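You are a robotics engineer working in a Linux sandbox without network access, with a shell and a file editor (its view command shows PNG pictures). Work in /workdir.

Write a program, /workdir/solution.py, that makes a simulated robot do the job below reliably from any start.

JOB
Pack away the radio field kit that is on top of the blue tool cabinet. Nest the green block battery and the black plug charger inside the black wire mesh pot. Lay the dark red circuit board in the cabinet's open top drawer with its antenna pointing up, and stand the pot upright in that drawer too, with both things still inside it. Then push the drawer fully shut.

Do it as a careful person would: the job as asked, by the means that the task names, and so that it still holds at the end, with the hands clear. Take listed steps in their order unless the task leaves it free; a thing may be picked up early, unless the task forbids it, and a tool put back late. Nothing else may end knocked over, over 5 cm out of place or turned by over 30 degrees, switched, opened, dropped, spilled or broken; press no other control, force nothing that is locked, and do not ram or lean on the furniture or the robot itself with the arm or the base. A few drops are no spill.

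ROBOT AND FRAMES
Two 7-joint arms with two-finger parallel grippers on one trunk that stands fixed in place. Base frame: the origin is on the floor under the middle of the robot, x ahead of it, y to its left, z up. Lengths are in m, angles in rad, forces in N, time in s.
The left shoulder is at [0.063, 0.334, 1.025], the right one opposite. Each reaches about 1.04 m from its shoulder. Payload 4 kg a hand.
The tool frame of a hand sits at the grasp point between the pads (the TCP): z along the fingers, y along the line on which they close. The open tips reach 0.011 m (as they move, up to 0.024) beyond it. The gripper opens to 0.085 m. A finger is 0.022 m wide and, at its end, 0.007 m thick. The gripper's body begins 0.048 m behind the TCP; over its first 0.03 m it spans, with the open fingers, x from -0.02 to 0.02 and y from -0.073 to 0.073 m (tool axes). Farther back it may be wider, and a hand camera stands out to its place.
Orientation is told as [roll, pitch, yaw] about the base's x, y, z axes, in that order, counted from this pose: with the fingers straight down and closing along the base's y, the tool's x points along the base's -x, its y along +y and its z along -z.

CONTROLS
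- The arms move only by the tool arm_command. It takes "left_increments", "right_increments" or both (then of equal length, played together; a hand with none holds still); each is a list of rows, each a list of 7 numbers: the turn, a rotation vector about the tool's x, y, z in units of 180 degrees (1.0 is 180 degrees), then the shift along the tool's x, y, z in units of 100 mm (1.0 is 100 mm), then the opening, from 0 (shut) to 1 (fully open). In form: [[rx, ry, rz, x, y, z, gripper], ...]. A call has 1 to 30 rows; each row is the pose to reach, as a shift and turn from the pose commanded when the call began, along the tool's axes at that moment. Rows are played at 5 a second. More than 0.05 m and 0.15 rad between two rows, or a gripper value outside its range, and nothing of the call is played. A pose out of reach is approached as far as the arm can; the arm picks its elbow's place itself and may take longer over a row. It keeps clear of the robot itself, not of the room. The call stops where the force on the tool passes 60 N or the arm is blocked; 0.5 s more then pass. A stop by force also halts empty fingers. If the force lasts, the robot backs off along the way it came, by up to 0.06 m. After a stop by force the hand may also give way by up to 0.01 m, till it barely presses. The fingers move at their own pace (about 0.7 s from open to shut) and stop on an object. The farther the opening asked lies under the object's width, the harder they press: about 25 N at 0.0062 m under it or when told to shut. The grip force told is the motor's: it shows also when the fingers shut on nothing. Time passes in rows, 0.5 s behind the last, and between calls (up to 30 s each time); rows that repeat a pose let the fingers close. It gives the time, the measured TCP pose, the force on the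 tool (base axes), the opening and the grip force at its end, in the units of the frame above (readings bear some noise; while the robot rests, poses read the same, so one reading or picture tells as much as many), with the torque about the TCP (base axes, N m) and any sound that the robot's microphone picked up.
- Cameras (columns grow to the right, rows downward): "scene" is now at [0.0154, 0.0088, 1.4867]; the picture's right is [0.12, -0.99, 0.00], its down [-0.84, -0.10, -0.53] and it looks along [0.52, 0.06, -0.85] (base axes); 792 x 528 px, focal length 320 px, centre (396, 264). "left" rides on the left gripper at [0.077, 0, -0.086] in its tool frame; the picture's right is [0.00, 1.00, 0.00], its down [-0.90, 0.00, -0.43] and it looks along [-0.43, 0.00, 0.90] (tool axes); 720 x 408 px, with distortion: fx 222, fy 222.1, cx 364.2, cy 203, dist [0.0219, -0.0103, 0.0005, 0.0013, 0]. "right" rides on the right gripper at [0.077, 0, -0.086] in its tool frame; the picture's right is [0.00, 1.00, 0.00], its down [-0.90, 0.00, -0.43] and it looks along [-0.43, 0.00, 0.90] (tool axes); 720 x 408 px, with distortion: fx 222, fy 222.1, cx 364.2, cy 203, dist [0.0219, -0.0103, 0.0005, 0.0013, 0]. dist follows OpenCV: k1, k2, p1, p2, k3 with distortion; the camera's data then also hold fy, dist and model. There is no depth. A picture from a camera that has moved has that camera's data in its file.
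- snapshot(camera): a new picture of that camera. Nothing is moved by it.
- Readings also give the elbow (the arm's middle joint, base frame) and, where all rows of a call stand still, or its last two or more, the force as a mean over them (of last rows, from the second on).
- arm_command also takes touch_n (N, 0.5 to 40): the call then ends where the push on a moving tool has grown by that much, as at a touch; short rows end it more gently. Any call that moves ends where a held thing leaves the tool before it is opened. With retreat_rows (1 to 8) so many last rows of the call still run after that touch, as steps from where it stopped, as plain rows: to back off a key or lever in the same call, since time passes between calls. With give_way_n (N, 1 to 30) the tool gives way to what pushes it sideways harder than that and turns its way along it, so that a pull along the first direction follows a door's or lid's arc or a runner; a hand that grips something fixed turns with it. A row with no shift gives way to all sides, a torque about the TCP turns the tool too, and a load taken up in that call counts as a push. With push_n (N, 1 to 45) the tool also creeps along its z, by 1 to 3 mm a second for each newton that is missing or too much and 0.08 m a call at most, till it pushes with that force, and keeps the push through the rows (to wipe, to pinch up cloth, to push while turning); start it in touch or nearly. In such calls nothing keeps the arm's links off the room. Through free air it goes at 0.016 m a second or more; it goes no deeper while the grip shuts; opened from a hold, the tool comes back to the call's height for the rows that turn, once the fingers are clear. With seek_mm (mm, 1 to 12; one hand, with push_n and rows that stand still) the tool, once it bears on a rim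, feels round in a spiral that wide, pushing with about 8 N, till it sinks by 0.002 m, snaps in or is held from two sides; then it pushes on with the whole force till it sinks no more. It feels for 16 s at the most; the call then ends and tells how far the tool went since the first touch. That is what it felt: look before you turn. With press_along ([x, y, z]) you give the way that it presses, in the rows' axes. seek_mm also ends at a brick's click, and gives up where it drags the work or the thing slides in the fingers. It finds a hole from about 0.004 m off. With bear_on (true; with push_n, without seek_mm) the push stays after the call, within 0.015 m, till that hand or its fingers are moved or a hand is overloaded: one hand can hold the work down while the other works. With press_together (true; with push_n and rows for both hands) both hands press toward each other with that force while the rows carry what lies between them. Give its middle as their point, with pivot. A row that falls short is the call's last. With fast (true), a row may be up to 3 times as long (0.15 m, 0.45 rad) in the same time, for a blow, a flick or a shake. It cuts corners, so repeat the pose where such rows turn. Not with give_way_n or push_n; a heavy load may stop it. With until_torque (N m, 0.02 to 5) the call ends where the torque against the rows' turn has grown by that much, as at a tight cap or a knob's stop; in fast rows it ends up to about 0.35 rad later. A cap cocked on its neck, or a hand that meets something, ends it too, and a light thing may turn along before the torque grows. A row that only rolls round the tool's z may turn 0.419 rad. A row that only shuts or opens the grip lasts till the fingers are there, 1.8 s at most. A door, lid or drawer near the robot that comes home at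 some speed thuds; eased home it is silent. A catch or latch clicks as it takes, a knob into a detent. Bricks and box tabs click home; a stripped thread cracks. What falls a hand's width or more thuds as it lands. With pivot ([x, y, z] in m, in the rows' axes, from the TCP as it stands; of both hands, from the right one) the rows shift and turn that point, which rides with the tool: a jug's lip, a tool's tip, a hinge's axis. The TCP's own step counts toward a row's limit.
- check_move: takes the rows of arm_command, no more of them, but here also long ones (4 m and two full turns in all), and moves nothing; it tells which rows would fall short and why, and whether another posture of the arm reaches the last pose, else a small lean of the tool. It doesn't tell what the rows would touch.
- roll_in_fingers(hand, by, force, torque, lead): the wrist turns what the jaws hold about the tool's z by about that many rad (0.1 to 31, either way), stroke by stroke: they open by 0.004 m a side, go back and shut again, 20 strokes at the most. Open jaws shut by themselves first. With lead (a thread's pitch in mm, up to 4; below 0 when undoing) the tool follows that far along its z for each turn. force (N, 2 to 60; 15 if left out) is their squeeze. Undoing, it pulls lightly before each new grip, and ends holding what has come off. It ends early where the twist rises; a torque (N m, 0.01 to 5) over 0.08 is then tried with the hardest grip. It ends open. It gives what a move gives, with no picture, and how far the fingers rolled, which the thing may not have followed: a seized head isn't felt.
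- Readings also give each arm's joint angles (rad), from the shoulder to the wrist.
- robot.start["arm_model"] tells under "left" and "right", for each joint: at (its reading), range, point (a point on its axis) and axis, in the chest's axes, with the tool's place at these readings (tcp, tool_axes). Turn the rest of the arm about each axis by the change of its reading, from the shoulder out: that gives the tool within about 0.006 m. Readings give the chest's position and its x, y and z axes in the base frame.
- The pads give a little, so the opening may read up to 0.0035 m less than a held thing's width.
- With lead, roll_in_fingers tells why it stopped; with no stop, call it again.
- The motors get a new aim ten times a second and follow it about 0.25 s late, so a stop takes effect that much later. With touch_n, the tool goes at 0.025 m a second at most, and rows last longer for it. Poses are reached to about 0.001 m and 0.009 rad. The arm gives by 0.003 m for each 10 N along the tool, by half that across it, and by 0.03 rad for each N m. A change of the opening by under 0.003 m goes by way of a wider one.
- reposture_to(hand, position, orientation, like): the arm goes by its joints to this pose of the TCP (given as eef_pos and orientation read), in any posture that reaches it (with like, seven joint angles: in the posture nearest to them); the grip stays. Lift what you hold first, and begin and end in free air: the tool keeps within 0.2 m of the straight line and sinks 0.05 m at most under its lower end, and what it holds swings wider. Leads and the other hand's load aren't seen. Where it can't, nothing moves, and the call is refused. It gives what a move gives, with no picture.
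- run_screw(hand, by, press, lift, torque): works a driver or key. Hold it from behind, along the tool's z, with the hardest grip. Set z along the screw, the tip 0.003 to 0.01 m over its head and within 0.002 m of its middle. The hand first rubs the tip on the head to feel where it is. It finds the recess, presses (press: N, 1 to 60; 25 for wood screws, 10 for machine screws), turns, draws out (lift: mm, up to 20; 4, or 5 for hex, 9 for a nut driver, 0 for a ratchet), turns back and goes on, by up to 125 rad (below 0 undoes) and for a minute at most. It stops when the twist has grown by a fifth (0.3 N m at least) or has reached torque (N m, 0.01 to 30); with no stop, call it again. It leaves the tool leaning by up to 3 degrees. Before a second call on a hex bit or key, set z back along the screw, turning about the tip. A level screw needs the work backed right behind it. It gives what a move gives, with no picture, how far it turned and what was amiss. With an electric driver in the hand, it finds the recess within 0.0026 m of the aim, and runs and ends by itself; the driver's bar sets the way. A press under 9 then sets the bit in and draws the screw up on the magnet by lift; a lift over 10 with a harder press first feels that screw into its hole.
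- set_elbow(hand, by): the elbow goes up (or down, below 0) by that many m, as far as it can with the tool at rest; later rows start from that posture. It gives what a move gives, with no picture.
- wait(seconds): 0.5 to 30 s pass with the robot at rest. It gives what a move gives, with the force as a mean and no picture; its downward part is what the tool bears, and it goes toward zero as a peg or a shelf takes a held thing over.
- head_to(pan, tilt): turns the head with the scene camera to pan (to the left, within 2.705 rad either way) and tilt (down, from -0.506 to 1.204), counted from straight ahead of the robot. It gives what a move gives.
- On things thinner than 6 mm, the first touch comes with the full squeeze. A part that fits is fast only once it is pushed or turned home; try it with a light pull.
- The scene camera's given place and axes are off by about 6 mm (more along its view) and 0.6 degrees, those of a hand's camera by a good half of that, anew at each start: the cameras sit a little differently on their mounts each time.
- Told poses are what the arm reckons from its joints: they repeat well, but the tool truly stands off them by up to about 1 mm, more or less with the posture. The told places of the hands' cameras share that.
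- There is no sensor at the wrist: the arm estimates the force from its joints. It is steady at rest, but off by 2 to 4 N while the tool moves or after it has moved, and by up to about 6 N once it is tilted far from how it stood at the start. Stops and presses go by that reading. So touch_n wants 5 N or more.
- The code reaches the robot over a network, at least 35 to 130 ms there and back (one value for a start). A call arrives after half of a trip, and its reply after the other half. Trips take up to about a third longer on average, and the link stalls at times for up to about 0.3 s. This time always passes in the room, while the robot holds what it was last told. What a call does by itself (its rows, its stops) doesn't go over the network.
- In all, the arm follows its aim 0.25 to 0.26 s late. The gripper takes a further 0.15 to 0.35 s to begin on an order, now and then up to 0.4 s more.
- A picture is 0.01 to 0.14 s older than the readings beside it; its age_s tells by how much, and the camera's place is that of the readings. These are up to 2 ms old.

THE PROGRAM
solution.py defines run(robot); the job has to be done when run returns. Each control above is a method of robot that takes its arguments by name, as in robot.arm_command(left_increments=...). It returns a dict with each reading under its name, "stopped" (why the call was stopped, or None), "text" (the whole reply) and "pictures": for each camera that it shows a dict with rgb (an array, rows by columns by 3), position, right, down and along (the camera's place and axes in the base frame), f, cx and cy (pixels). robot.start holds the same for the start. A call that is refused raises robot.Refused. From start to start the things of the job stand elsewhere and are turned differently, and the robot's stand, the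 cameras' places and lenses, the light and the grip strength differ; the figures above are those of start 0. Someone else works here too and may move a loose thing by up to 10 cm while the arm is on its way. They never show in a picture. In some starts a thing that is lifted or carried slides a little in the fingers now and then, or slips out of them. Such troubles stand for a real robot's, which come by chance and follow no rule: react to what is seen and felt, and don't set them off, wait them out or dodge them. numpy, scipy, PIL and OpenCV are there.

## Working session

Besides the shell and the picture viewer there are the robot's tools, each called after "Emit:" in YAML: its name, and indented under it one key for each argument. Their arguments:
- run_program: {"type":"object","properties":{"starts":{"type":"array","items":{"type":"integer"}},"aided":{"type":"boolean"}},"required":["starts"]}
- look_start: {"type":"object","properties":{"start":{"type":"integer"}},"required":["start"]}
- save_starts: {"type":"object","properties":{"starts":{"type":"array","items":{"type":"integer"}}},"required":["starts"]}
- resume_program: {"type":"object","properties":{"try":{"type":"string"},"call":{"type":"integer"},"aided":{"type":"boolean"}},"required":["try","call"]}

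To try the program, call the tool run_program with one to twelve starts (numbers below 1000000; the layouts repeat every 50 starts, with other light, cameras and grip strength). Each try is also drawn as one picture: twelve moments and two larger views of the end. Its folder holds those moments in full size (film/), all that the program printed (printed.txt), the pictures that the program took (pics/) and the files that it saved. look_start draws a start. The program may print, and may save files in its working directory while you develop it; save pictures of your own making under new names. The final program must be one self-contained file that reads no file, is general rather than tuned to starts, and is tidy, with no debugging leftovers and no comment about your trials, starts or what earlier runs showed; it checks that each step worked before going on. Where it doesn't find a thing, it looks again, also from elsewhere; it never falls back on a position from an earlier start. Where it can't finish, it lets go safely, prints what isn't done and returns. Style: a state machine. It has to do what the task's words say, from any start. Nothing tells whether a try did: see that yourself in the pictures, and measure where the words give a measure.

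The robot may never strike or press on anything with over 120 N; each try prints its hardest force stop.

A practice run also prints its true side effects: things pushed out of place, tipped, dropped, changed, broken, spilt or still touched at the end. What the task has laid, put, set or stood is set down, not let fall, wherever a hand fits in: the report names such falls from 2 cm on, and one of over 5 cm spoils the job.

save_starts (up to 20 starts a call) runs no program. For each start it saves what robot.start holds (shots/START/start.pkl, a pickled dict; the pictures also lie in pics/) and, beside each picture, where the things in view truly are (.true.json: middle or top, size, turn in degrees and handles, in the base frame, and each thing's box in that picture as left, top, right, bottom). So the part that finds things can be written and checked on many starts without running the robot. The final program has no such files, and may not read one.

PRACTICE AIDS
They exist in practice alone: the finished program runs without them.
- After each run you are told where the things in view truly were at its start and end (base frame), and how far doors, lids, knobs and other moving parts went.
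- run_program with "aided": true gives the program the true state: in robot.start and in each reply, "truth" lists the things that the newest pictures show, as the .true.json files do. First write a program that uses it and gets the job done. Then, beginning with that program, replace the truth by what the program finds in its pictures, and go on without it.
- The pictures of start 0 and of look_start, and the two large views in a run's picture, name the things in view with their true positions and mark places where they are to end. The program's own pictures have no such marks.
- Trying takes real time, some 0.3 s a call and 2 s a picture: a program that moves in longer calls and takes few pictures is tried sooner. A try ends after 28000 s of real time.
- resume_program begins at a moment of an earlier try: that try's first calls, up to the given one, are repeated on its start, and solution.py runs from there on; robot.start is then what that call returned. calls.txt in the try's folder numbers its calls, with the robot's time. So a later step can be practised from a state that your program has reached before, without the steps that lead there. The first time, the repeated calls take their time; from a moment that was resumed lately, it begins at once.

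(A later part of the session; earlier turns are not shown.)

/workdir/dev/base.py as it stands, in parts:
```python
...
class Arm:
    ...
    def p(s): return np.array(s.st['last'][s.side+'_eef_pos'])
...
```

View /workdir/v/a.png

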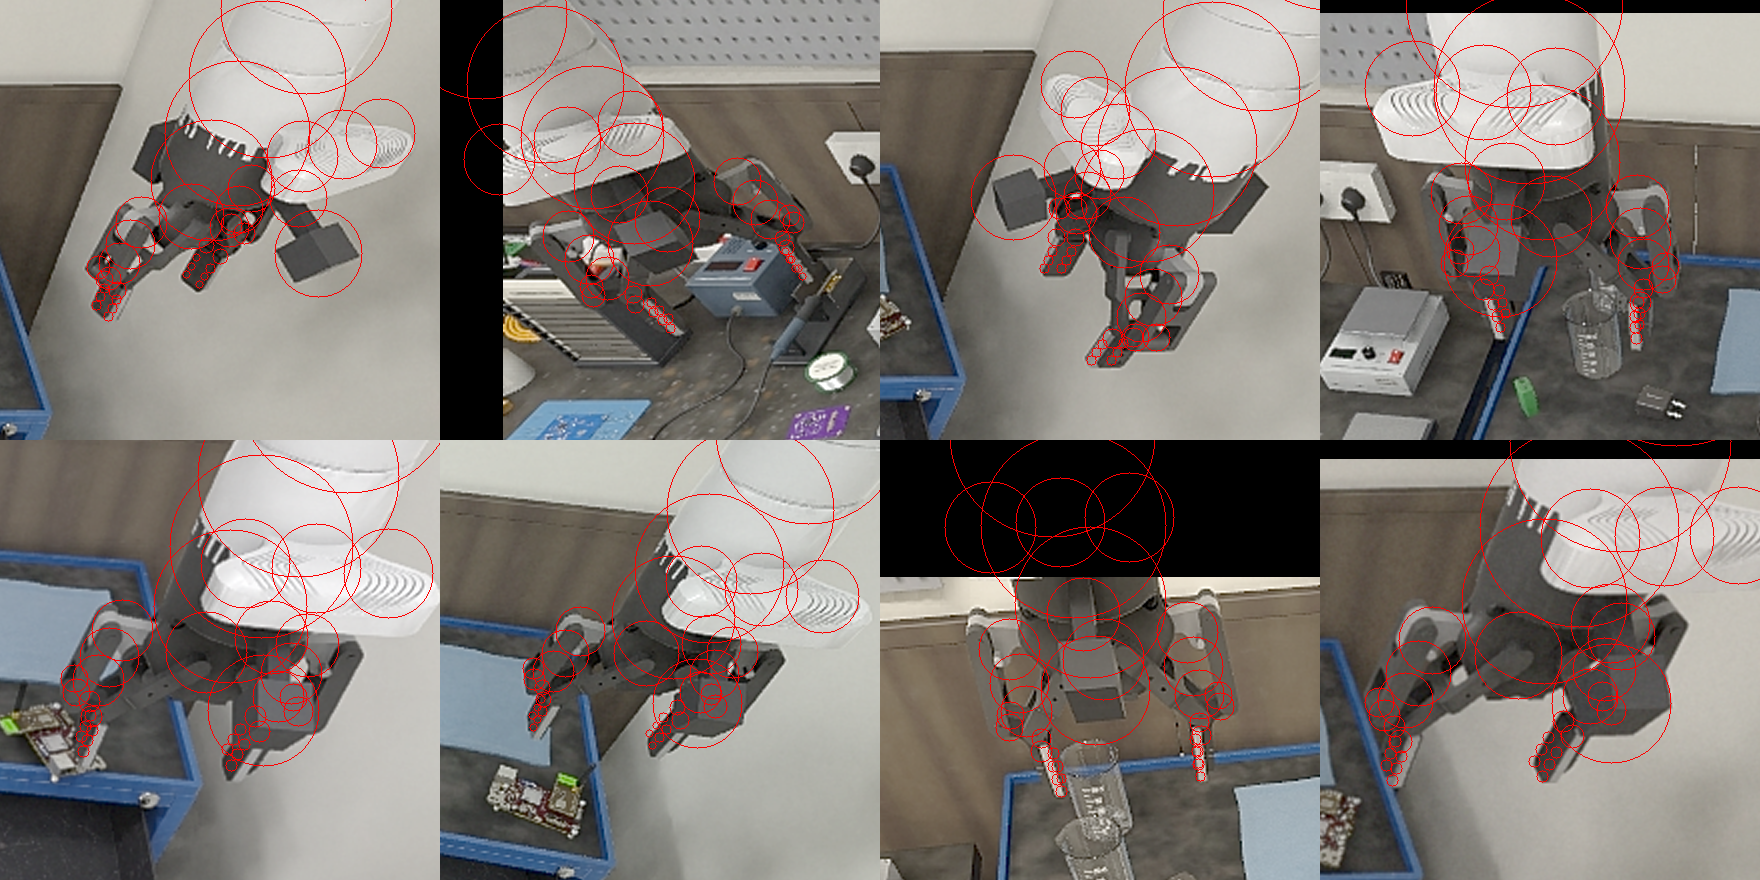

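```bash
cd /workdir; mkdir -p src
cat > src/10_model.py <<'E'
"""Pack the radio field kit into the top drawer of the blue tool cabinet.

A state machine (class Job) looks at the cabinet, nests the battery and the charger in the
pot, lays the board in the drawer, stands the pot beside it and pushes the drawer shut.
Everything is located in the cameras' pictures; only the sizes of the robot, the furniture
and the things are built in. Poses are 4 x 4 matrices in the base frame, in m and rad.
"""
from dataclasses import dataclass, field
from itertools import product

import cv2
import numpy as np
from scipy.optimize import least_squares, minimize
from scipy.spatial.transform import Rotation

# ---------------------------------------------------------------------------- geometry

X, Y, Z = np.eye(3)
DEG = np.pi / 180


def shift(offset):
    """The translation(s) by offset."""
    offset = np.asarray(offset, float)
    pose = np.tile(np.eye(4), offset.shape[:-1] + (1, 1))
    pose[..., :3, 3] = offset
    return pose


def turn(axis, angle=1.0):
    """The rotation(s) by angle about axis."""
    vector = np.asarray(angle, float)[..., None] * axis
    pose = shift(np.zeros_like(vector))
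    matrices = Rotation.from_rotvec(vector.reshape(-1, 3)).as_matrix()
    pose[..., :3, :3] = matrices.reshape(vector.shape[:-1] + (3, 3))
    return pose


def inverse(pose):
    return np.linalg.inv(pose)


def place(pose):
    return pose[..., :3, 3]


def axes_of(pose):
    """The pose(s) moved to the origin."""
    return shift(-place(pose)) @ pose


def carry(pose, points):
    """The points (n x 3) as seen from outside the pose(s)."""
    return points @ np.swapaxes(pose[..., :3, :3], -1, -2) + pose[..., None, :3, 3]


def rotation_vector(pose):
    return Rotation.from_matrix(pose[..., :3, :3]).as_rotvec()


def length(vector):
    return np.linalg.norm(vector, axis=-1)


def unit(vector):
    return vector / np.maximum(length(vector), 1e-9)[..., None]


def grid(*ranges):
    """All combinations of the values, as one array for each range."""
    return [values.ravel() for values in np.meshgrid(*ranges, indexing="ij")]


def ring(radius, height, count):
    angle = np.linspace(0, 2 * np.pi, count, endpoint=False)
    return np.stack([radius * np.cos(angle), radius * np.sin(angle), 0 * angle + height], -1)


def wrap(angle):
    return (angle + np.pi) % (2 * np.pi) - np.pi


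@dataclass
class Box:
    low: tuple
    high: tuple

    @property
    def middle(self):
        return (np.array(self.low) + self.high) / 2

    @property
    def half(self):
        return (np.array(self.high) - self.low) / 2

    def points(self):
        return np.array(list(product(*zip(self.low, self.high))))

    def distance(self, points):
        over = np.abs(points - self.middle) - self.half
        return length(np.maximum(over, 0)) + np.minimum(over.max(-1), 0)


@dataclass
class Tube:
    """An upright cylinder about the z axis; solid if inner is 0."""
    inner: float
    outer: float
    low: float
    high: float

    def points(self):
        return np.vstack([ring(self.outer, z, 16) for z in np.linspace(self.low, self.high, 3)])

    def distance(self, points):
        radius = length(points[..., :2])
        across = np.maximum(radius - self.outer, self.inner - radius if self.inner else -1)
        along = np.maximum(points[..., 2] - self.high, self.low - points[..., 2])
        outside = np.hypot(np.maximum(across, 0), np.maximum(along, 0))
        return outside + np.minimum(np.maximum(across, along), 0)


@dataclass
class Body:
    """A rigid set of boxes and tubes at a pose."""
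    parts: list
    pose: np.ndarray = field(default_factory=lambda: np.eye(4))

    def distance(self, points):
        own = (points - place(self.pose)) @ self.pose[:3, :3]
        return np.min([part.distance(own) for part in self.parts], axis=0)


def clearance(bodies, poses, balls):
    """For each pose, the least gap between the balls (x, y, z, radius) on it and the bodies."""
    centres = carry(poses, balls[:, :3])
    return np.min([(body.distance(centres) - balls[:, 3]).min(-1) for body in bodies], axis=0)


# ---------------------------------------------------------------------------- the things

BATTERY, CHARGER, BOARD, POT = "battery", "charger", "circuit board", "pot"
POT_INNER, POT_OUTER, POT_HEIGHT, POT_FLOOR = 0.036, 0.040, 0.098, 0.004
BEAKER_RADIUS, BEAKER_HEIGHT = 0.035, 0.095

# The first part of a battery, charger or board is the one that the fingers take.
SHAPES = {
    BATTERY: [Box((-0.013, -0.009, -0.024), (0.013, 0.009, 0.021)),
              Box((-0.010, -0.004, 0.021), (0.010, 0.004, 0.024))],
    CHARGER: [Box((-0.031, -0.018, -0.012), (0.012, 0.018, 0.012)),
              Box((0.012, -0.0115, -0.002), (0.031, 0.0115, 0.002))],
    BOARD: [Box((-0.0305, -0.058, -0.008), (0.0305, 0.058, 0.008)),
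            Box((-0.009, -0.050, 0.004), (0.057, -0.019, 0.013)),
            Box((0.010, 0.035, 0.0), (0.028, 0.056, 0.014)),
            Box((0.033, -0.045, 0.013), (0.042, -0.036, 0.062))],
    POT: [Tube(POT_INNER, POT_OUTER, -POT_HEIGHT / 2, POT_HEIGHT / 2),
          Tube(0, POT_OUTER, -POT_HEIGHT / 2, POT_FLOOR - POT_HEIGHT / 2)],
}


def outline(name):
    """Points that span the thing, in its own frame."""
    return np.vstack([part.points() for part in SHAPES[name]])


def lowest(name, pose):
    return carry(pose, outline(name))[..., 2].min(-1)


def resting(name, pose, level):
    """The pose(s), raised or lowered so that the thing stands on that level."""
    return shift((level - lowest(name, pose))[..., None] * Z) @ pose


# ---------------------------------------------------------------------------- the cabinet
# Its frame lies on the floor under the middle of its top, with x toward its back.

TOP, LIP_TOP, DRAWER_FLOOR, DRAWER_TOP, HANDLE_HEIGHT = 0.85, 0.8605, 0.706, 0.821, 0.803
MAT_HALF, TOP_HALF = np.array([0.222, 0.322]), np.array([0.230, 0.330])
DRAWER_HALF, PANEL_HALF, PANEL_THICKNESS, HANDLE_DEPTH = 0.29, 0.305, 0.016, 0.033
SIDE_WALL, BACK_WALL = -0.49, 0.24
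GAP = 0.004  # the least room that any planned move leaves


def furniture(drawer_out):
    """The cabinet, its drawer and what adjoins it; fingertips may come close to the floors."""
    (x, y), (mat_x, mat_y) = TOP_HALF, MAT_HALF
    panel = -x - drawer_out
    parts = [Box((-x, -y, DRAWER_TOP), (x, y, TOP - GAP)),
             Box((panel, -y, 0), (x, y, DRAWER_FLOOR - GAP)),
             Box((panel, -PANEL_HALF, 0), (panel + PANEL_THICKNESS, PANEL_HALF, DRAWER_TOP)),
             Box((panel - HANDLE_DEPTH, -PANEL_HALF, 0.79), (panel, PANEL_HALF, DRAWER_TOP - GAP)),
             Box((-2, -2, 0), (1, SIDE_WALL + 0.02, 3)),
             Box((BACK_WALL, -2, 0), (1, 2, 3)),
             Box((-2, y + 0.03, 0), (1, 2, 0.90))]
    for sign in (-1, 1):
        xs, ys = sorted([sign * mat_x, sign * x]), sorted([sign * mat_y, sign * y])
        sides = sorted([sign * DRAWER_HALF, sign * y])
        parts += [Box((xs[0], -y, DRAWER_TOP), (xs[1], y, LIP_TOP)),
                  Box((-x, ys[0], DRAWER_TOP), (x, ys[1], LIP_TOP)),
                  Box((panel, sides[0], 0), (x, sides[1], DRAWER_TOP))]
    return parts


# ---------------------------------------------------------------------------- the robot

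SIDES = ("left", "right")
MIRROR = {"left": np.eye(4), "right": np.diag([1.0, -1.0, 1.0, 1.0])}
SHOULDER = np.array([0.06, 0.33, 1.025])
UPPER_ARM, FOREARM, HAND = 0.4208, 0.3143, 0.3097
FULL_OPENING = 0.085
FINGERS_DOWN = np.diag([-1.0, 1.0, -1.0, 1.0])
HAND_CAMERA = shift([0.077, 0, -0.086]) @ turn(Y, -25.5 * DEG) @ turn(Z, 90 * DEG)
TRUNK = Body([Box((-0.2, -0.46, 0), (0.16, 0.46, 0.92)), Box((-0.2, -0.09, 0), (0.10, 0.09, 1.7))])


def posture(side, pose):
    """The joint angles that reach the pose(s) with the elbow up, and how far the wrist is out."""
    pose = MIRROR[side] @ pose @ MIRROR[side]
    wrist = place(pose) - HAND * pose[..., :3, 2] - SHOULDER
    reach = length(wrist)
    span = np.clip(reach, 0.15, UPPER_ARM + FOREARM - 1e-4)
    heading = np.arctan2(wrist[..., 1], wrist[..., 0])
    bend = np.arccos((span ** 2 - UPPER_ARM ** 2 - FOREARM ** 2) / (2 * UPPER_ARM * FOREARM))
    lean = (np.arccos(wrist[..., 2] / reach)
            - np.arccos((span ** 2 + UPPER_ARM ** 2 - FOREARM ** 2) / (2 * span * UPPER_ARM)))
    hand = turn(Y, -lean - bend) @ turn(Z, -heading) @ pose
    joints = [-heading, lean, 0 * lean, bend, np.arctan2(hand[..., 1, 2], hand[..., 0, 2]),
              np.arccos(np.clip(hand[..., 2, 2], -1, 1)), np.arctan2(-hand[..., 2, 1], hand[..., 2, 0])]
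    return np.stack(joints, -1), reach


def tool_pose(side, joints):
    """The pose(s) of the tool at these joint angles."""
    q = np.moveaxis(joints, -1, 0)
    pose = (shift(SHOULDER) @ turn(Z, -q[0]) @ turn(Y, q[1]) @ turn(Z, q[2]) @ shift(UPPER_ARM * Z)
            @ turn(Y, q[3]) @ turn(Z, q[4]) @ shift(FOREARM * Z)
            @ turn(Y, q[5]) @ turn(Z, q[6] + np.pi) @ shift(HAND * Z))
    return MIRROR[side] @ pose @ MIRROR[side]


def strain(side, pose):
    """0 for pose(s) that the arm takes with ease, rising toward its limits, infinite beyond."""
    joints, reach = posture(side, pose)
    q = np.abs(np.moveaxis(joints, -1, 0))
    used = np.stack([(reach - 0.69) / 0.041, (q[0] - 1.3) / 0.6, (q[3] - 2.15) / 0.27, (q[4] - 1.3) / 0.7,
                     (q[5] - 1.8) / 0.19, (0.6 - q[5]) / 0.35, (q[6] - 2.3) / 0.55])
    return np.where(used.max(0) > 1, np.inf, (np.maximum(used, 0) ** 2).sum(0))


def fingertip(opening):
    """How far the fingertips reach beyond the TCP."""
    return np.sqrt(0.0575 ** 2 - (opening / 2 - 0.0057) ** 2) - 0.0332


PAD_BALLS = 16  # so many of the hand's balls, the first ones, make up the fingers' ends


def hand_balls(opening):
    """Balls (x, y, z, radius) that cover the hand and the wrist, in the tool frame."""
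    tip, half = fingertip(opening), opening / 2
    finger = [(0.004, 0.004, 0.004), (0.004, 0.013, 0.004), (0.0045, 0.022, 0.0045), (0.006, 0.031, 0.005),
              (0.010, 0.043, 0.007), (0.022, 0.051, 0.009)]
    balls = [(x, sign * (half + out), tip - back, radius)
             for out, back, radius in finger for sign in (-1, 1) for x in (-0.007, 0.007)]
    for sign in (-1, 1):
        balls += [(0, sign * (half + 0.007), tip - 0.060, 0.019), (0, sign * (0.5 * half + 0.036), tip - 0.072, 0.016),
                  (0, sign * (0.15 * half + 0.049), tip - 0.092, 0.016)]
    balls += [(0, 0, -0.072, 0.026), (0, 0, -0.10, 0.042), (0, 0, -0.135, 0.047), (0, 0, -0.17, 0.048),
              (0, 0, -0.21, 0.048), (0, 0, -0.26, 0.05), (0, 0, -HAND, 0.06),
              (0.083, 0, -0.099, 0.024), (0.055, 0, -0.12, 0.018), (-0.042, 0, -0.118, 0.022)]
    balls += [(0.056, y, -0.148, 0.021) for y in (-0.03, 0, 0.03)]
    return np.array(balls)
E
cat > dev/t1.py <<'E'
exec(open('src/10_model.py').read())
np.set_printoptions(suppress=True,precision=3)
def T(p,yaw):return shift(p)@turn(Z,yaw)@FINGERS_DOWN
print(posture('left',T([0.3557,0.122,1.2037],0)),posture('right',T([0.35,-0.28,1.15],-np.pi/2)))
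print(tool_pose('left',np.array([0.719,0.881,0.766,1.105,-0.576,1.358,0.211])),T([0.6172,0.1045,0.9104],2.9))
print(tool_pose('right',np.array([-0.223,0.815,-0.979,1.283,0.709,1.375,2.801])),T([0.59,-0.2069,0.9506],0.3))
print(HAND_CAMERA)
E
python3 dev/t1.py
```

```text
(array([0.613, 0.132, 0.   , 1.21 , 0.   , 1.8  , 2.529]), np.float64(0.6076487883638048)) (array([ 0.171, -0.047, -0.   ,  1.572,  0.   ,  1.617,  1.4  ]), np.float64(0.5249419872709744))
[[ 0.97  -0.242  0.     0.611]
 [-0.242 -0.97   0.003  0.107]
 [-0.    -0.003 -1.     0.917]
 [ 0.     0.     0.     1.   ]] [[ 0.971 -0.239  0.     0.617]
 [-0.239 -0.971  0.     0.104]
 [ 0.     0.    -1.     0.91 ]
 [ 0.     0.     0.     1.   ]]
[[-0.924 -0.381  0.03   0.599]
 [-0.382  0.924 -0.033 -0.204]
 [-0.015 -0.042 -0.999  0.943]
 [ 0.     0.     0.     1.   ]] [[-0.955 -0.296  0.     0.59 ]
 [-0.296  0.955  0.    -0.207]
 [ 0.     0.    -1.     0.951]
 [ 0.     0.     0.     1.   ]]
[[ 0.    -0.903 -0.431  0.077]
 [ 1.     0.     0.     0.   ]
 [ 0.    -0.431  0.903 -0.086]
 [ 0.     0.     0.     1.   ]]
```

```bash
cd /workdir; cat > src/20_plan.py <<'E'


# ---------------------------------------------------------------------------- planning

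TRAVEL_GAP = 0.02   # room kept on the way from one place to another
APPROACH = 0.06     # the straight last stretch toward a grasp
LET_GO = 0.005      # the fingers open by this much more than a thing's width to release it
RIM_WIDTH = POT_OUTER - POT_INNER
GRIP_DEPTH = {BATTERY: 0.019, CHARGER: 0.016, BOARD: 0.0145, POT: 0.024}
# A slanted grasp lets a small thing hang deep into the pot and pass its rim with room to spare.
BEST_SLANT = {BATTERY: 40 * DEG, CHARGER: 45 * DEG, BOARD: 0, POT: 0}


@dataclass
class Room:
    """What is known of the workplace."""
    cabinet: np.ndarray = None
    drawer_out: float = 0.0
    things: dict = field(default_factory=dict)
    beakers: list = field(default_factory=list)
    cloth: Body = None
    hands: dict = field(default_factory=dict)

    def obstacles(self, side, without=(), lidded=False):
        """All that this hand has to keep clear of; lidded counts the pot as solid."""
        bodies = [Body(furniture(self.drawer_out), self.cabinet), TRUNK]
        bodies += [Body([Tube(0, BEAKER_RADIUS + 0.006, TOP, TOP + BEAKER_HEIGHT + 0.003)], shift([*spot, 0]))
                   for spot in self.beakers]
        bodies += [Body([Box((-0.06, -0.07, -HAND - 0.05), (0.10, 0.07, 0.02))], pose)
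                   for other, pose in self.hands.items() if other != side]
        for name, pose in self.things.items():
            if name in without or (POT in without and self.nested(name)):
                continue
            solid = [Tube(0, POT_OUTER, -POT_HEIGHT / 2, POT_HEIGHT / 2)]
            bodies.append(Body(solid if name == POT and lidded else SHAPES[name], pose))
        return bodies + ([self.cloth] if self.cloth else [])

    def nested(self, name):
        if name not in (BATTERY, CHARGER) or name not in self.things or POT not in self.things:
            return False
        spot = place(inverse(self.things[POT]) @ self.things[name])
        return length(spot[:2]) < POT_INNER and abs(spot[2]) < POT_HEIGHT / 2

    def in_drawer(self, name):
        if name not in self.things:
            return False
        x, y, _ = place(inverse(self.cabinet) @ self.things[name])
        return (x > -TOP_HALF[0] - self.drawer_out and abs(y) < DRAWER_HALF
                and abs(lowest(name, self.things[name]) - DRAWER_FLOOR) < 0.02)


@dataclass
class Grasp:
    name: str
    side: str
    pose: np.ndarray      # the tool when the fingers shut
    hold: np.ndarray      # the thing in the tool frame once they have
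    width: float
    opening: float        # the fingers on the way in

    @property
    def ready(self):
        return self.pose @ shift(-APPROACH * Z)

    def balls(self, opening=None):
        """The hand with the thing in it."""
        load = carry(self.hold, np.vstack([part.edge_points() for part in SHAPES[self.name]]))
        return np.vstack([hand_balls(opening or self.width), np.c_[load, np.zeros(len(load))]])


def line(start, end, step=0.008, angle=0.06):
    """Poses from start to end, evenly spaced, both included."""
    offset, vector = place(end) - place(start), rotation_vector(inverse(start) @ end)
    count = int(max(length(offset) / step, length(vector) / angle)) + 2
    share = np.linspace(0, 1, count)
    return shift(share[:, None] * offset) @ start @ turn(vector, share)


def passable(side, poses, balls, bodies, gap):
    """Whether the arm can follow the poses without a flip, keeping the gap."""
    if not np.isfinite(strain(side, poses)).all():
        return False
    if np.abs(np.diff(posture(side, poses)[0], axis=0)).max(initial=0) > 0.6:
        return False
    return clearance(bodies, poses, balls).min() >= gap


def sweeps(side, start, end, upright):
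    """Ways across from start to end, before any obstacle is considered."""
    offset = place(end) - place(start)
    if upright:
        yaw = rotation_vector(end @ inverse(start))[2]
        for angle in (yaw, yaw - 2 * np.pi * np.sign(yaw)):
            share = np.linspace(0, 1, int(length(offset) / 0.015 + abs(angle) / 0.12) + 2)
            early, late = np.minimum(2 * share, 1), np.maximum(2 * share - 1, 0)
            for moved, turned in ((share, share), (early, late), (late, early)):
                yield shift(place(start) + moved[:, None] * offset) @ turn(Z, turned * angle) @ axes_of(start)
        return
    first, last = posture(side, start)[0], posture(side, end)[0]
    share = np.linspace(0, 1, int(max(length(offset) / 0.015, np.abs(last - first).max() / 0.08)) + 2)[:, None]
    poses = tool_pose(side, first + share * (last - first))
    yield shift(place(start) + share * offset) @ axes_of(poses)
    yield poses


def route(side, start, end, balls, bodies, loaded=False, upright=False):
    """Legs (lists of poses) from start to end that pass over everything, or None.

    A load is kept as low as its way allows, so that it has not far to fall if it slips.
    """
    gap = min(GAP, clearance(bodies, np.array([start, end]), balls).min()) - 0.001
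    lifts = np.arange(0, 0.25, 0.01)
    for back in (0, 0.03, 0.07, 0.12):
        out = start @ shift(-back * Z)
        for poses in sweeps(side, out, end, upright):
            if loaded:
                bottom = (carry(poses, balls[:, :3])[..., 2] - balls[:, 3]).min(-1)
                poses = shift((TOP + TRAVEL_GAP - bottom)[:, None] * Z) @ poses
            if not np.isfinite(strain(side, poses)).all():
                continue
            raised = shift(lifts[:, None, None] * Z) @ poses
            blocked = clearance(bodies, raised, balls) < TRAVEL_GAP
            need = np.pad((blocked * (lifts[:, None] + 0.01)).max(0), 1, mode="edge")
            poses = shift(np.max([need[:-2], need[1:-1], need[2:]], axis=0)[:, None] * Z) @ poses
            across = np.concatenate([line(a, b, 0.02, 0.12)[:-1] for a, b in zip(poses, poses[1:])] + [poses[-1:]])
            legs = [np.concatenate([line(start, out), line(out, poses[0])]), across, line(poses[-1], end)]
            if passable(side, np.concatenate(legs), balls, bodies, gap):
                return legs
    return None


def grip_lines(name, pose):
    """Where the fingers can take the thing: point on its top, closing direction, width, room along it."""
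    if name == POT:
        for out in ring(1, 0, 18):
            yield place(pose) + (POT_OUTER - RIM_WIDTH / 2) * out + POT_HEIGHT / 2 * Z, out, RIM_WIDTH, 0
        return
    part, axes = SHAPES[name][0], pose[:3, :3].T
    top = carry(pose, part.middle[None])[0] + np.abs(axes[:, 2]) @ part.half * Z
    if name == BOARD:
        for along in (-0.002, 0.004, 0.012):
            yield top + along * axes[1], unit(axes[0] * (1, 1, 0)), 2 * part.half[0], 0
        return
    for axis in (0, 1) if name == BATTERY else (1, 2):
        if abs(axes[axis, 2]) < 0.5:
            closing = unit(axes[axis] * (1, 1, 0))
            yield top, closing, 2 * part.half[axis], max(np.abs(axes @ np.cross(closing, Z)) @ part.half - 0.012, 0)


def grasp_choices(name, pose):
    """Yields, for each grip line, tool poses, the same as if square to the thing, the width and the costs."""
    askew = np.array([0, -1, 1, -2, 2])
    leans = askew * 7 * DEG if name in (BATTERY, CHARGER) else [0.0]
    skews = askew * 10 * DEG if name != POT else [0.0]
    flip, slant, lean, skew = grid([0, np.pi], np.arange(-60, 61, 7.5) * DEG, leans, skews)
    cost = ((np.abs(slant) - BEST_SLANT[name]) / (25 * DEG)) ** 2 + (lean / (5 * DEG)) ** 2 + (skew / (7 * DEG)) ** 2
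    for top, closing, width, spare in grip_lines(name, pose):
        heading = turn(Z, np.arctan2(closing[1], closing[0]) - np.pi / 2)
        upright = turn(Y, -slant) @ turn(Z, flip) @ FINGERS_DOWN
        square, actual = heading @ upright, heading @ turn(Z, skew) @ turn(X, lean) @ upright
        corner = 0.008 * np.cos(slant) + 0.011 * np.abs(np.sin(slant))
        deepest = np.maximum(top[2] - GRIP_DEPTH[name] - 0.006 * np.abs(np.sin(slant)),
                             lowest(name, pose) + 0.0015 + (width / 2 + 0.015) * np.abs(np.sin(lean)))
        point = top - np.outer(np.clip(slant / (45 * DEG), -1, 1) * spare, heading[:3, 0])
        point[:, 2] = deepest + corner
        pad = shift((0.008 - fingertip(width)) * Z)
        yield shift(point) @ actual @ pad, shift(point) @ square @ pad, width, cost


def grasps(room, name, sides=SIDES, like=None):
    """The reachable, unobstructed grasps of a thing, best first; like is a pose to keep near."""
    pose, found = room.things[name], []
    for side, (tools, squares, width, cost) in product(sides, list(grasp_choices(name, pose))):
        ready = tools @ shift(-APPROACH * Z)
        cost = cost + strain(side, tools) + strain(side, ready)
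        if like is not None:
            cost = cost + 4 * length(rotation_vector(inverse(like) @ tools))
        keep = np.argsort(cost)[:min(np.isfinite(cost).sum(), 120)]
        if not len(keep):
            continue
        tools, squares, cost = tools[keep], squares[keep], cost[keep]
        others, itself = room.obstacles(side, without=[name]), room.obstacles(side)
        shut = clearance(others, tools, hand_balls(width))
        way_in = tools @ shift(-np.linspace(0, APPROACH, 5)[:, None, None] * Z)
        for extra, narrowness in ((0.024, 0), (0.016, 0.4), (0.010, 1.5)):
            opening = min(width + extra, FULL_OPENING)
            gap = np.minimum(clearance(itself, way_in, hand_balls(opening)).min(0), shut)
            total = cost + narrowness + (np.maximum(0.008 - gap, 0) / 0.004) ** 2
            found += [(total[i], Grasp(name, side, tools[i], inverse(squares[i]) @ pose, width, opening))
                      for i in np.flatnonzero(gap >= GAP)]
    return sorted(found, key=lambda entry: entry[0])


def nestings(room, grasp):
    """Ways into the pot for the held thing, best first: the tool's pose over the rim and at the release."""
    pot = place(room.things[POT])
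    rim = pot[2] + POT_HEIGHT / 2
    floor = max([rim - POT_HEIGHT + POT_FLOOR]
                + [carry(pose, outline(name))[:, 2].max() for name, pose in room.things.items()
                   if name != grasp.name and room.nested(name)])
    outward = unit((pot - MIRROR[grasp.side][:3, :3] @ SHOULDER) * (1, 1, 0))
    yaw, slant = grid(np.arange(0, 360, 15) * DEG, np.arange(0, 46, 5) * DEG)
    tools = turn(np.cross(outward, Z), slant) @ turn(Z, yaw) @ FINGERS_DOWN
    hand = hand_balls(grasp.width + LET_GO)
    load, fingers = carry(tools @ grasp.hold, outline(grasp.name)), carry(tools, hand[:, :3])

    # Centre what goes in, then lower it until the knuckles are at the rim or the thing at the bottom.
    entering = np.concatenate([load, fingers[:, :PAD_BALLS]], axis=1)[..., :2]
    padding = np.r_[np.zeros(load.shape[1]), hand[:PAD_BALLS, 3]]
    centre = entering.mean(1)
    for step in range(2, 80):
        farthest = (length(entering - centre[:, None]) + padding).argmax(1)
        centre += (entering[np.arange(len(tools)), farthest] - centre) / step
    spare = POT_INNER - (length(entering - centre[:, None]) + padding).max(1)
    inside = np.maximum(POT_INNER - length(fingers[..., :2] - centre[:, None]), 0)
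    reach = hand[:, 3] + 0.002
    over_rim = np.where(inside < reach, np.sqrt(np.maximum(reach ** 2 - inside ** 2, 0)) - fingers[..., 2], -1)
    height = np.maximum(rim + over_rim.max(1), floor + 0.001 - load[..., 2].min(1))
    release = shift(np.c_[pot[:2] - centre, height]) @ tools
    bottom = np.minimum(load[..., 2].min(1), (fingers[..., 2] - hand[:, 3]).min(1))
    above = shift(np.c_[pot[:2] - centre, rim + TRAVEL_GAP - bottom]) @ tools

    held = release @ grasp.hold
    fall = place(held)[:, 2] - floor
    cost = (fall / 0.02 + (np.maximum(0.008 - spare, 0) / 0.003) ** 2 + (slant / (30 * DEG)) ** 2
            + strain(grasp.side, release) + strain(grasp.side, above))
    if grasp.name == BATTERY:  # on its side it leaves the most room for the charger
        cost += 8 * np.maximum(np.abs(held[:, 2, 2]) - np.cos(40 * DEG), 0)
    others = room.obstacles(grasp.side, without=[grasp.name, POT])
    cost[(clearance(others, release, hand) < GAP) | (spare < -0.002)] = np.inf
    return [(cost[i], above[i], release[i]) for i in np.argsort(cost) if np.isfinite(cost[i])]


def settings(room, grasp, spots, level, cost_of):
    """Ways to stand the held thing on one of the spots, best first: the tool's pose above and down."""
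    start = grasp.pose @ grasp.hold
    index, yaw = grid(np.arange(len(spots)), np.arange(0, 360, 15) * DEG)
    things = resting(grasp.name, shift(spots[index]) @ turn(Z, yaw) @ axes_of(start), level)
    down = things @ inverse(grasp.hold)
    above = shift((TOP + TRAVEL_GAP - level) * Z) @ down
    cost = cost_of(things) + strain(grasp.side, down) + strain(grasp.side, above)
    cost += 0.15 * np.abs(posture(grasp.side, down)[0][:, 6] - posture(grasp.side, grasp.pose)[0][6])
    keep = np.argsort(cost)[:np.isfinite(cost).sum()]
    if not len(keep):
        return []
    down, above, cost = down[keep], above[keep], cost[keep]
    # The floor is raised away from, so that the gap tells how much room there is beside the hand.
    way_down = shift(np.linspace(0.02, TOP + TRAVEL_GAP - level, 5)[:, None, None] * Z) @ down
    bodies, balls = room.obstacles(grasp.side, without=[grasp.name]), grasp.balls(grasp.width + 2 * LET_GO)
    gap = np.minimum(clearance(bodies, way_down, balls).min(0), clearance(bodies, down, balls[PAD_BALLS:HAND_BALLS]))
    cost = np.where(gap < 2 * GAP, np.inf, cost + (np.maximum(0.022 - gap, 0) / 0.006) ** 2)
    return [(cost[i], above[i], down[i]) for i in np.argsort(cost) if np.isfinite(cost[i])]


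def drawer_places(room, grasp):
    """Ways to set the held thing into the open part of the drawer, away from what is there."""
    middle = -TOP_HALF[0] - (room.drawer_out - PANEL_THICKNESS) / 2
    x, y = grid(middle + np.linspace(-0.03, 0.03, 5), np.linspace(-0.21, 0.21, 13))
    spots = carry(room.cabinet, np.c_[x, y, 0 * x])
    others = [place(pose) for name, pose in room.things.items() if name != grasp.name and room.in_drawer(name)]

    def cost_of(things):
        sideways = place(inverse(room.cabinet) @ things)[:, 1]
        crowding = sum(np.maximum(0.2 - length(place(things) - other), 0) / 0.03 for other in others)
        leaves_room = np.maximum(sideways + 0.13, 0) / 0.05 if grasp.name == BOARD else 0
        return crowding + leaves_room + 3 * length(place(things @ inverse(grasp.hold)) - place(grasp.pose))

    return settings(room, grasp, spots, DRAWER_FLOOR, cost_of)


def deliveries(room, grasp, limit=6):
    """The best way to where the held thing belongs: cost, legs to the pose above it, that pose and the last."""
    upright = grasp.name in (BOARD, POT)
    choices = drawer_places(room, grasp) if upright else nestings(room, grasp)
    bodies = room.obstacles(grasp.side, without=[grasp.name], lidded=True)
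    for cost, above, down in choices[:limit]:
        legs = route(grasp.side, grasp.pose, above, grasp.balls(), bodies, loaded=True, upright=upright)
        if legs:
            return cost, legs, above, down
    return None
E
python3 - <<'E'
s=open('src/10_model.py').read()
s=s.replace('''    def distance(self, points):
        over =''','''    def edge_points(self, spacing=0.02):
        steps = [np.linspace(a, b, int((b - a) / spacing) + 2) for a, b in zip(self.low, self.high)]
        points = np.stack(grid(*steps), -1)
        return points[np.isclose(np.abs(points - self.middle), self.half).sum(1) >= 2]

    def distance(self, points):
        over =''')
s=s.replace('''        return np.vstack([ring(self.outer, z, 16) for z in np.linspace(self.low, self.high, 3)])
''','''        return np.vstack([ring(self.outer, z, 16) for z in (self.low, self.high)])

    def edge_points(self, spacing=0.05):
        heights = np.linspace(self.low, self.high, int((self.high - self.low) / spacing) + 2)
        return np.vstack([ring(self.outer, z, 12) for z in heights])
''')
s+='''

HAND_BALLS = len(hand_balls(0))
'''
open('src/10_model.py','w').write(s)
E
cat > dev/truthroom.py <<'E'
import json,pickle,time
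NAMES={'block battery':BATTERY,'plug charger':CHARGER,'pen pot':POT,'dark red radio development board':BOARD}
def start_truth(s):
    T={}
    for c in ['scene','left','right']:
        for t in json.load(open(f'shots/{s}/pics/000_{c}.true.json'))['things']: T.setdefault(t['name'],t)
    return T
def room_of(T):
    o=T['top tool cabinet drawer inside']['top'];C=np.array([o[0]+0.21,o[1],0])
    r=Room(cabinet=shift(C),drawer_out=0.2,beakers=[C[:2]+(-0.026,0.2),C[:2]+(0.114,0.2)],cloth=Body([Box((-0.073,-0.272,0.8),(0.155,0.032,0.851))],shift(C)))
    for k,n in NAMES.items():
        if k in T: r.things[n]=shift(T[k]['centre'])@turn(Z,T[k]['yaw']*DEG)
    r.hands={'left':shift([0.32,0.40,1.15])@turn(Z,np.pi)@FINGERS_DOWN,'right':shift([0.32,-0.32,1.15])@turn(Z,np.pi)@FINGERS_DOWN}
    return r
def tilt(p):return np.degrees(np.arccos(np.clip(-p[2,2],-1,1)))
E
cat > dev/t2.py <<'E'
import sys
for f in('src/10_model.py','src/20_plan.py','dev/truthroom.py'):exec(open(f).read())
for s in map(int,sys.argv[1:]):
    r=room_of(start_truth(s));out=f'{s:2d}';t0=time.time()
    for n in(BATTERY,CHARGER,BOARD,POT):
        G=grasps(r,n);d=None
        for k,(c,g) in enumerate(G[:12]):
            d=deliveries(r,g,3)
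            if d:break
        if not d: out+=f' | {n[:3]} NONE({len(G)})';continue
        sq=r.things[n]@inverse(g.hold);mis=np.degrees(length(rotation_vector(inverse(sq)@g.pose)))
        H=d[3]@g.hold
        out+=f' | {n[:3]} {g.side[0]}{k} c{c:4.1f} t{tilt(g.pose):2.0f} m{mis:2.0f} >c{d[0]:4.1f} t{tilt(d[3]):2.0f}'
        if n in(BATTERY,CHARGER):
            out+=f' lo{lowest(n,H)*1000-850:3.0f} z{place(H)[2]*1000-850:3.0f}'
            r.things[n]=shift(place(r.things[POT])*(1,1,0)+0.865*Z)@(turn(X,np.pi/2) if n==BATTERY else np.eye(4))
        else: r.things[n]=H
    print(out,'%.0fs'%(time.time()-t0),flush=True)
E
(python3 dev/t2.py $(seq 0 19) > v/o1.txt 2>&1 &  python3 dev/t2.py $(seq 20 39) > v/o2.txt 2>&1; wait); cat v/o1.txt v/o2.txt
```

```text
 0 | bat l0 c 0.0 t38 m 0 >c 3.6 t 5 lo 37 z 62 | cha l0 c 0.4 t30 m 0 >c 6.5 t 5 lo 42 z 71 | cir r0 c 0.3 t 8 m 0 >c 1.0 t 8 | pot r0 c 0.0 t 0 m 0 >c 0.8 t 0 7s
 1 | bat r0 c16.3 t47 m24 >c 3.3 t10 lo 34 z 59 | cha l0 c 5.0 t10 m 7 >c11.8 t20 lo 64 z 81 | cir r0 c 0.3 t 8 m 0 >c 0.7 t 8 | pot r0 c 0.1 t 8 m 0 >c 0.6 t 8 6s
 2 | bat r0 c 0.0 t38 m 0 >c 2.8 t 5 lo 32 z 60 | cha l0 c 0.0 t45 m 0 >c 4.5 t 5 lo 37 z 70 | cir r0 c 0.3 t 8 m 0 >c 1.0 t 8 | pot l0 c 0.0 t 0 m 0 >c 0.7 t 0 7s
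 3 | bat l0 c 0.0 t38 m 0 >c 7.5 t40 lo 45 z 70 | cha l0 c 2.1 t23 m 0 >c11.0 t45 lo 62 z 99 | cir r0 c 0.4 t 8 m 0 >c 1.1 t 8 | pot NONE(0) 4s
 4 | bat l0 c 0.0 t38 m 0 >c 5.6 t30 lo 50 z 78 | cha l0 c 0.3 t38 m 0 >c 7.6 t30 lo 46 z 79 | cir r0 c 0.2 t 8 m 0 >c 0.7 t 8 | pot r0 c 0.8 t15 m 0 >c 0.7 t15 5s
 5 | bat l0 c 0.0 t38 m 0 >c 4.0 t10 lo 32 z 58 | cha r0 c 0.0 t45 m 0 >c 6.4 t20 lo 34 z 64 | cir r0 c 0.3 t 8 m 0 >c 1.0 t 8 | pot l0 c 0.1 t 8 m 0 >c 1.0 t 8 8s
 6 | bat l0 c 0.3 t30 m 0 >c 4.2 t 5 lo 35 z 60 | cha l0 c 0.0 t45 m 0 >c 4.7 t10 lo 31 z 58 | cir r0 c 0.3 t 8 m 0 >c 1.0 t 8 | pot r0 c 0.0 t 0 m 0 >c 0.6 t 0 6s
 7 | bat l0 c 0.0 t37 m 0 >c 4.9 t20 lo 36 z 62 | cha l0 c 0.0 t45 m 0 >c 5.8 t20 lo 40 z 74 | cir r0 c 0.1 t 0 m 0 >c 1.8 t 0 | pot r0 c 0.0 t 0 m 0 >c 1.0 t 0 6s
 8 | bat r0 c 0.1 t38 m 0 >c 2.8 t 5 lo 32 z 59 | cha l0 c 4.9 t10 m 7 >c 7.8 t20 lo 55 z 72 | cir r0 c 0.3 t 7 m 0 >c 1.0 t 7 | pot r0 c 0.0 t 0 m 0 >c 0.6 t 0 6s
 9 | bat NONE(0) | cha l0 c 0.1 t38 m 0 >c10.2 t30 lo 54 z 91 | cir NONE(0) | pot r0 c 1.1 t22 m 0 >c 0.6 t23 2s
10 | bat l0 c 0.0 t38 m 0 >c 6.0 t25 lo 40 z 66 | cha l0 c 0.0 t45 m 0 >c 7.0 t25 lo 43 z 77 | cir r0 c 0.5 t15 m 0 >c 0.8 t15 | pot l0 c 0.9 t23 m 0 >c 0.8 t23 4s
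11 | bat l0 c 0.0 t38 m 0 >c 3.8 t15 lo 38 z 67 | cha l0 c 0.0 t45 m 0 >c 4.3 t15 lo 27 z 55 | cir r0 c 0.3 t 8 m 0 >c 1.0 t 8 | pot r0 c 0.0 t 0 m 0 >c 0.9 t 0 6s
12 | bat r0 c 0.0 t45 m 0 >c 2.7 t 0 lo 31 z 57 | cha l2 c10.1 t16 m14 >c10.2 t15 lo 56 z 73 | cir r0 c 0.3 t 8 m 0 >c 0.9 t 8 | pot r0 c 0.0 t 0 m 0 >c 0.7 t 0 13s
13 | bat l0 c 0.0 t38 m 0 >c 4.5 t15 lo 39 z 67 | cha r0 c11.5 t60 m21 >c 9.9 t30 lo 33 z 65 | cir r0 c 0.3 t 8 m 0 >c 0.7 t 8 | pot l0 c 0.4 t15 m 0 >c 0.8 t15 6s
14 | bat r0 c 0.0 t38 m 0 >c 2.8 t 5 lo 32 z 59 | cha l0 c 0.0 t45 m 0 >c 4.4 t 0 lo 36 z 66 | cir r0 c 0.3 t 7 m 0 >c 1.0 t 7 | pot l0 c 0.0 t 0 m 0 >c 0.7 t 0 6s
15 | bat l0 c 0.0 t38 m 0 >c 3.0 t 0 lo 32 z 57 | cha l0 c 3.6 t 0 m 0 >c 8.7 t 0 lo 63 z 75 | cir r0 c 0.3 t 8 m 0 >c 1.0 t 8 | pot l0 c 0.0 t 0 m 0 >c 0.6 t 0 6s
16 | bat l0 c 0.0 t38 m 0 >c 2.8 t 5 lo 32 z 60 | cha r0 c 1.4 t23 m 0 >c 7.4 t 5 lo 48 z 73 | cir r0 c 0.3 t 8 m 0 >c 0.9 t 8 | pot l0 c 0.0 t 0 m 0 >c 0.6 t 0 7s
17 | bat l0 c 0.0 t37 m 0 >c 5.8 t25 lo 46 z 74 | cha r0 c 0.3 t38 m 0 >c 6.9 t25 lo 44 z 78 | cir r0 c 0.3 t 8 m 0 >c 1.1 t 8 | pot l0 c 0.8 t23 m 0 >c 1.3 t23 6s
18 | bat NONE(0) | cha r0 c 0.0 t45 m 0 >c 9.9 t30 lo 52 z 89 | cir r0 c 0.3 t 8 m 0 >c 1.0 t 8 | pot l0 c 0.1 t 8 m 0 >c 0.6 t 8 5s
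19 | bat l0 c 0.3 t30 m 0 >c 4.7 t15 lo 34 z 60 | cha l0 c 0.5 t45 m 0 >c 5.6 t15 lo 32 z 60 | cir NONE(0) | pot l0 c 0.4 t15 m 0 >c 0.6 t15 3s
20 | bat l0 c 0.0 t38 m 0 >c 4.2 t10 lo 36 z 63 | cha l0 c 0.0 t45 m 0 >c 5.7 t10 lo 40 z 73 | cir r0 c 2.8 t 8 m10 >c 0.9 t 8 | pot r0 c 0.0 t 0 m 0 >c 0.8 t 0 7s
21 | bat l0 c 0.0 t38 m 0 >c 5.4 t20 lo 36 z 62 | cha l0 c 0.0 t45 m 0 >c 7.7 t20 lo 44 z 80 | cir r0 c 0.1 t 0 m 0 >c 1.2 t 0 | pot r0 c 0.8 t23 m 0 >c 1.1 t23 6s
22 | bat NONE(0) | cha l2 c 2.0 t45 m 7 >c 8.8 t20 lo 43 z 79 | cir r0 c 0.4 t 8 m 0 >c 1.0 t 8 | pot l0 c 0.8 t23 m 0 >c 0.7 t23 11s
23 | bat NONE(0) | cha l0 c 0.0 t45 m 0 >c 9.9 t25 lo 54 z 91 | cir NONE(0) | pot r0 c 0.8 t23 m 0 >c 0.7 t23 2s
24 | bat l0 c 0.2 t30 m 0 >c 3.3 t10 lo 35 z 63 | cha r0 c 0.3 t38 m 0 >c 7.9 t25 lo 47 z 77 | cir r0 c 0.4 t 8 m 0 >c 1.1 t 8 | pot l0 c 0.1 t 0 m 0 >c 0.6 t 0 5s
25 | bat NONE(0) | cha l0 c 5.8 t60 m12 >c 7.1 t15 lo 39 z 69 | cir r0 c 0.3 t 8 m 0 >c 0.8 t 8 | pot l0 c 0.4 t15 m 0 >c 0.7 t15 5s
26 | bat l0 c 0.0 t38 m 0 >c 6.1 t30 lo 49 z 78 | cha r0 c 0.1 t38 m 0 >c 5.9 t15 lo 37 z 63 | cir NONE(0) | pot r0 c 0.4 t15 m 0 >c 0.8 t15 4s
27 | bat l0 c 0.2 t30 m 0 >c 5.3 t25 lo 45 z 73 | cha r0 c 0.4 t45 m 0 >c 6.1 t15 lo 32 z 60 | cir r0 c 0.4 t15 m 0 >c 0.8 t15 | pot r0 c 0.4 t15 m 0 >c 0.6 t15 6s
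28 | bat r0 c 0.0 t45 m 0 >c 3.3 t10 lo 36 z 63 | cha NONE(0) | cir r0 c 0.3 t 8 m 0 >c 1.0 t 8 | pot r0 c 0.1 t 8 m 0 >c 0.6 t 8 6s
29 | bat l0 c 0.2 t30 m 0 >c 6.6 t35 lo 44 z 69 | cha l0 c 0.1 t53 m 0 >c 9.8 t35 lo 39 z 71 | cir r1 c 3.6 t30 m10 >c 0.7 t30 | pot l0 c 1.9 t30 m 0 >c 0.9 t30 4s
30 | bat r0 c 0.2 t30 m 0 >c 4.7 t15 lo 33 z 58 | cha l0 c 0.0 t45 m 0 >c 5.6 t15 lo 32 z 61 | cir NONE(0) | pot l0 c 0.4 t15 m 0 >c 1.0 t15 4s
31 | bat l0 c 0.0 t38 m 0 >c 5.0 t25 lo 46 z 75 | cha l0 c 9.5 t45 m20 >c 5.7 t25 lo 28 z 58 | cir r0 c 0.5 t 8 m 0 >c 0.7 t 8 | pot r0 c 0.4 t15 m 0 >c 0.8 t15 6s
32 | bat NONE(0) | cha r0 c 2.1 t23 m 0 >c 8.8 t15 lo 43 z 64 | cir r0 c 0.3 t 7 m 0 >c 1.0 t 7 | pot r0 c 0.1 t 8 m 0 >c 0.7 t 8 6s
33 | bat l0 c 0.1 t45 m 0 >c 3.6 t10 lo 34 z 59 | cha l0 c 0.4 t30 m 0 >c 6.7 t15 lo 45 z 77 | cir r0 c 0.9 t 0 m 0 >c 0.7 t 0 | pot l0 c 0.2 t 8 m 0 >c 0.6 t 8 6s
34 | bat r0 c 0.7 t60 m 0 >c 3.1 t10 lo 39 z 62 | cha r0 c 0.1 t38 m 0 >c 4.8 t 0 lo 38 z 67 | cir r0 c 0.3 t 8 m 0 >c 1.2 t 8 | pot r0 c 0.0 t 0 m 0 >c 0.7 t 0 7s
35 | bat l0 c 0.6 t22 m 0 >c 3.9 t 5 lo 33 z 59 | cha l0 c 0.0 t45 m 0 >c 4.0 t 5 lo 30 z 55 | cir r0 c 0.3 t 8 m 0 >c 1.1 t 8 | pot l0 c 0.0 t 0 m 0 >c 0.6 t 0 6s
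36 | bat l0 c 5.4 t31 m12 >c 5.7 t30 lo 50 z 78 | cha NONE(0) | cir r0 c 0.4 t 8 m 0 >c 0.9 t 8 | pot r0 c 0.5 t15 m 0 >c 0.7 t15 5s
37 | bat l0 c 0.0 t38 m 0 >c 4.0 t10 lo 36 z 62 | cha r0 c 1.6 t30 m 0 >c 6.5 t 5 lo 43 z 71 | cir r0 c 0.3 t 8 m 0 >c 1.0 t 8 | pot r0 c 0.0 t 0 m 0 >c 0.6 t 0 8s
38 | bat r0 c 0.1 t38 m 0 >c 3.2 t 0 lo 32 z 57 | cha l0 c 1.4 t30 m 0 >c 6.5 t10 lo 43 z 73 | cir r0 c 0.3 t 8 m 0 >c 1.0 t 8 | pot r0 c 0.0 t 0 m 0 >c 0.7 t 0 7s
39 | bat l0 c 0.0 t38 m 0 >c 3.6 t 5 lo 37 z 62 | cha l0 c 0.8 t23 m 0 >c 8.0 t 5 lo 51 z 77 | cir r0 c 0.1 t 0 m 0 >c 1.0 t 0 | pot r0 c 0.0 t 0 m 0 >c 0.7 t 0 7s
```

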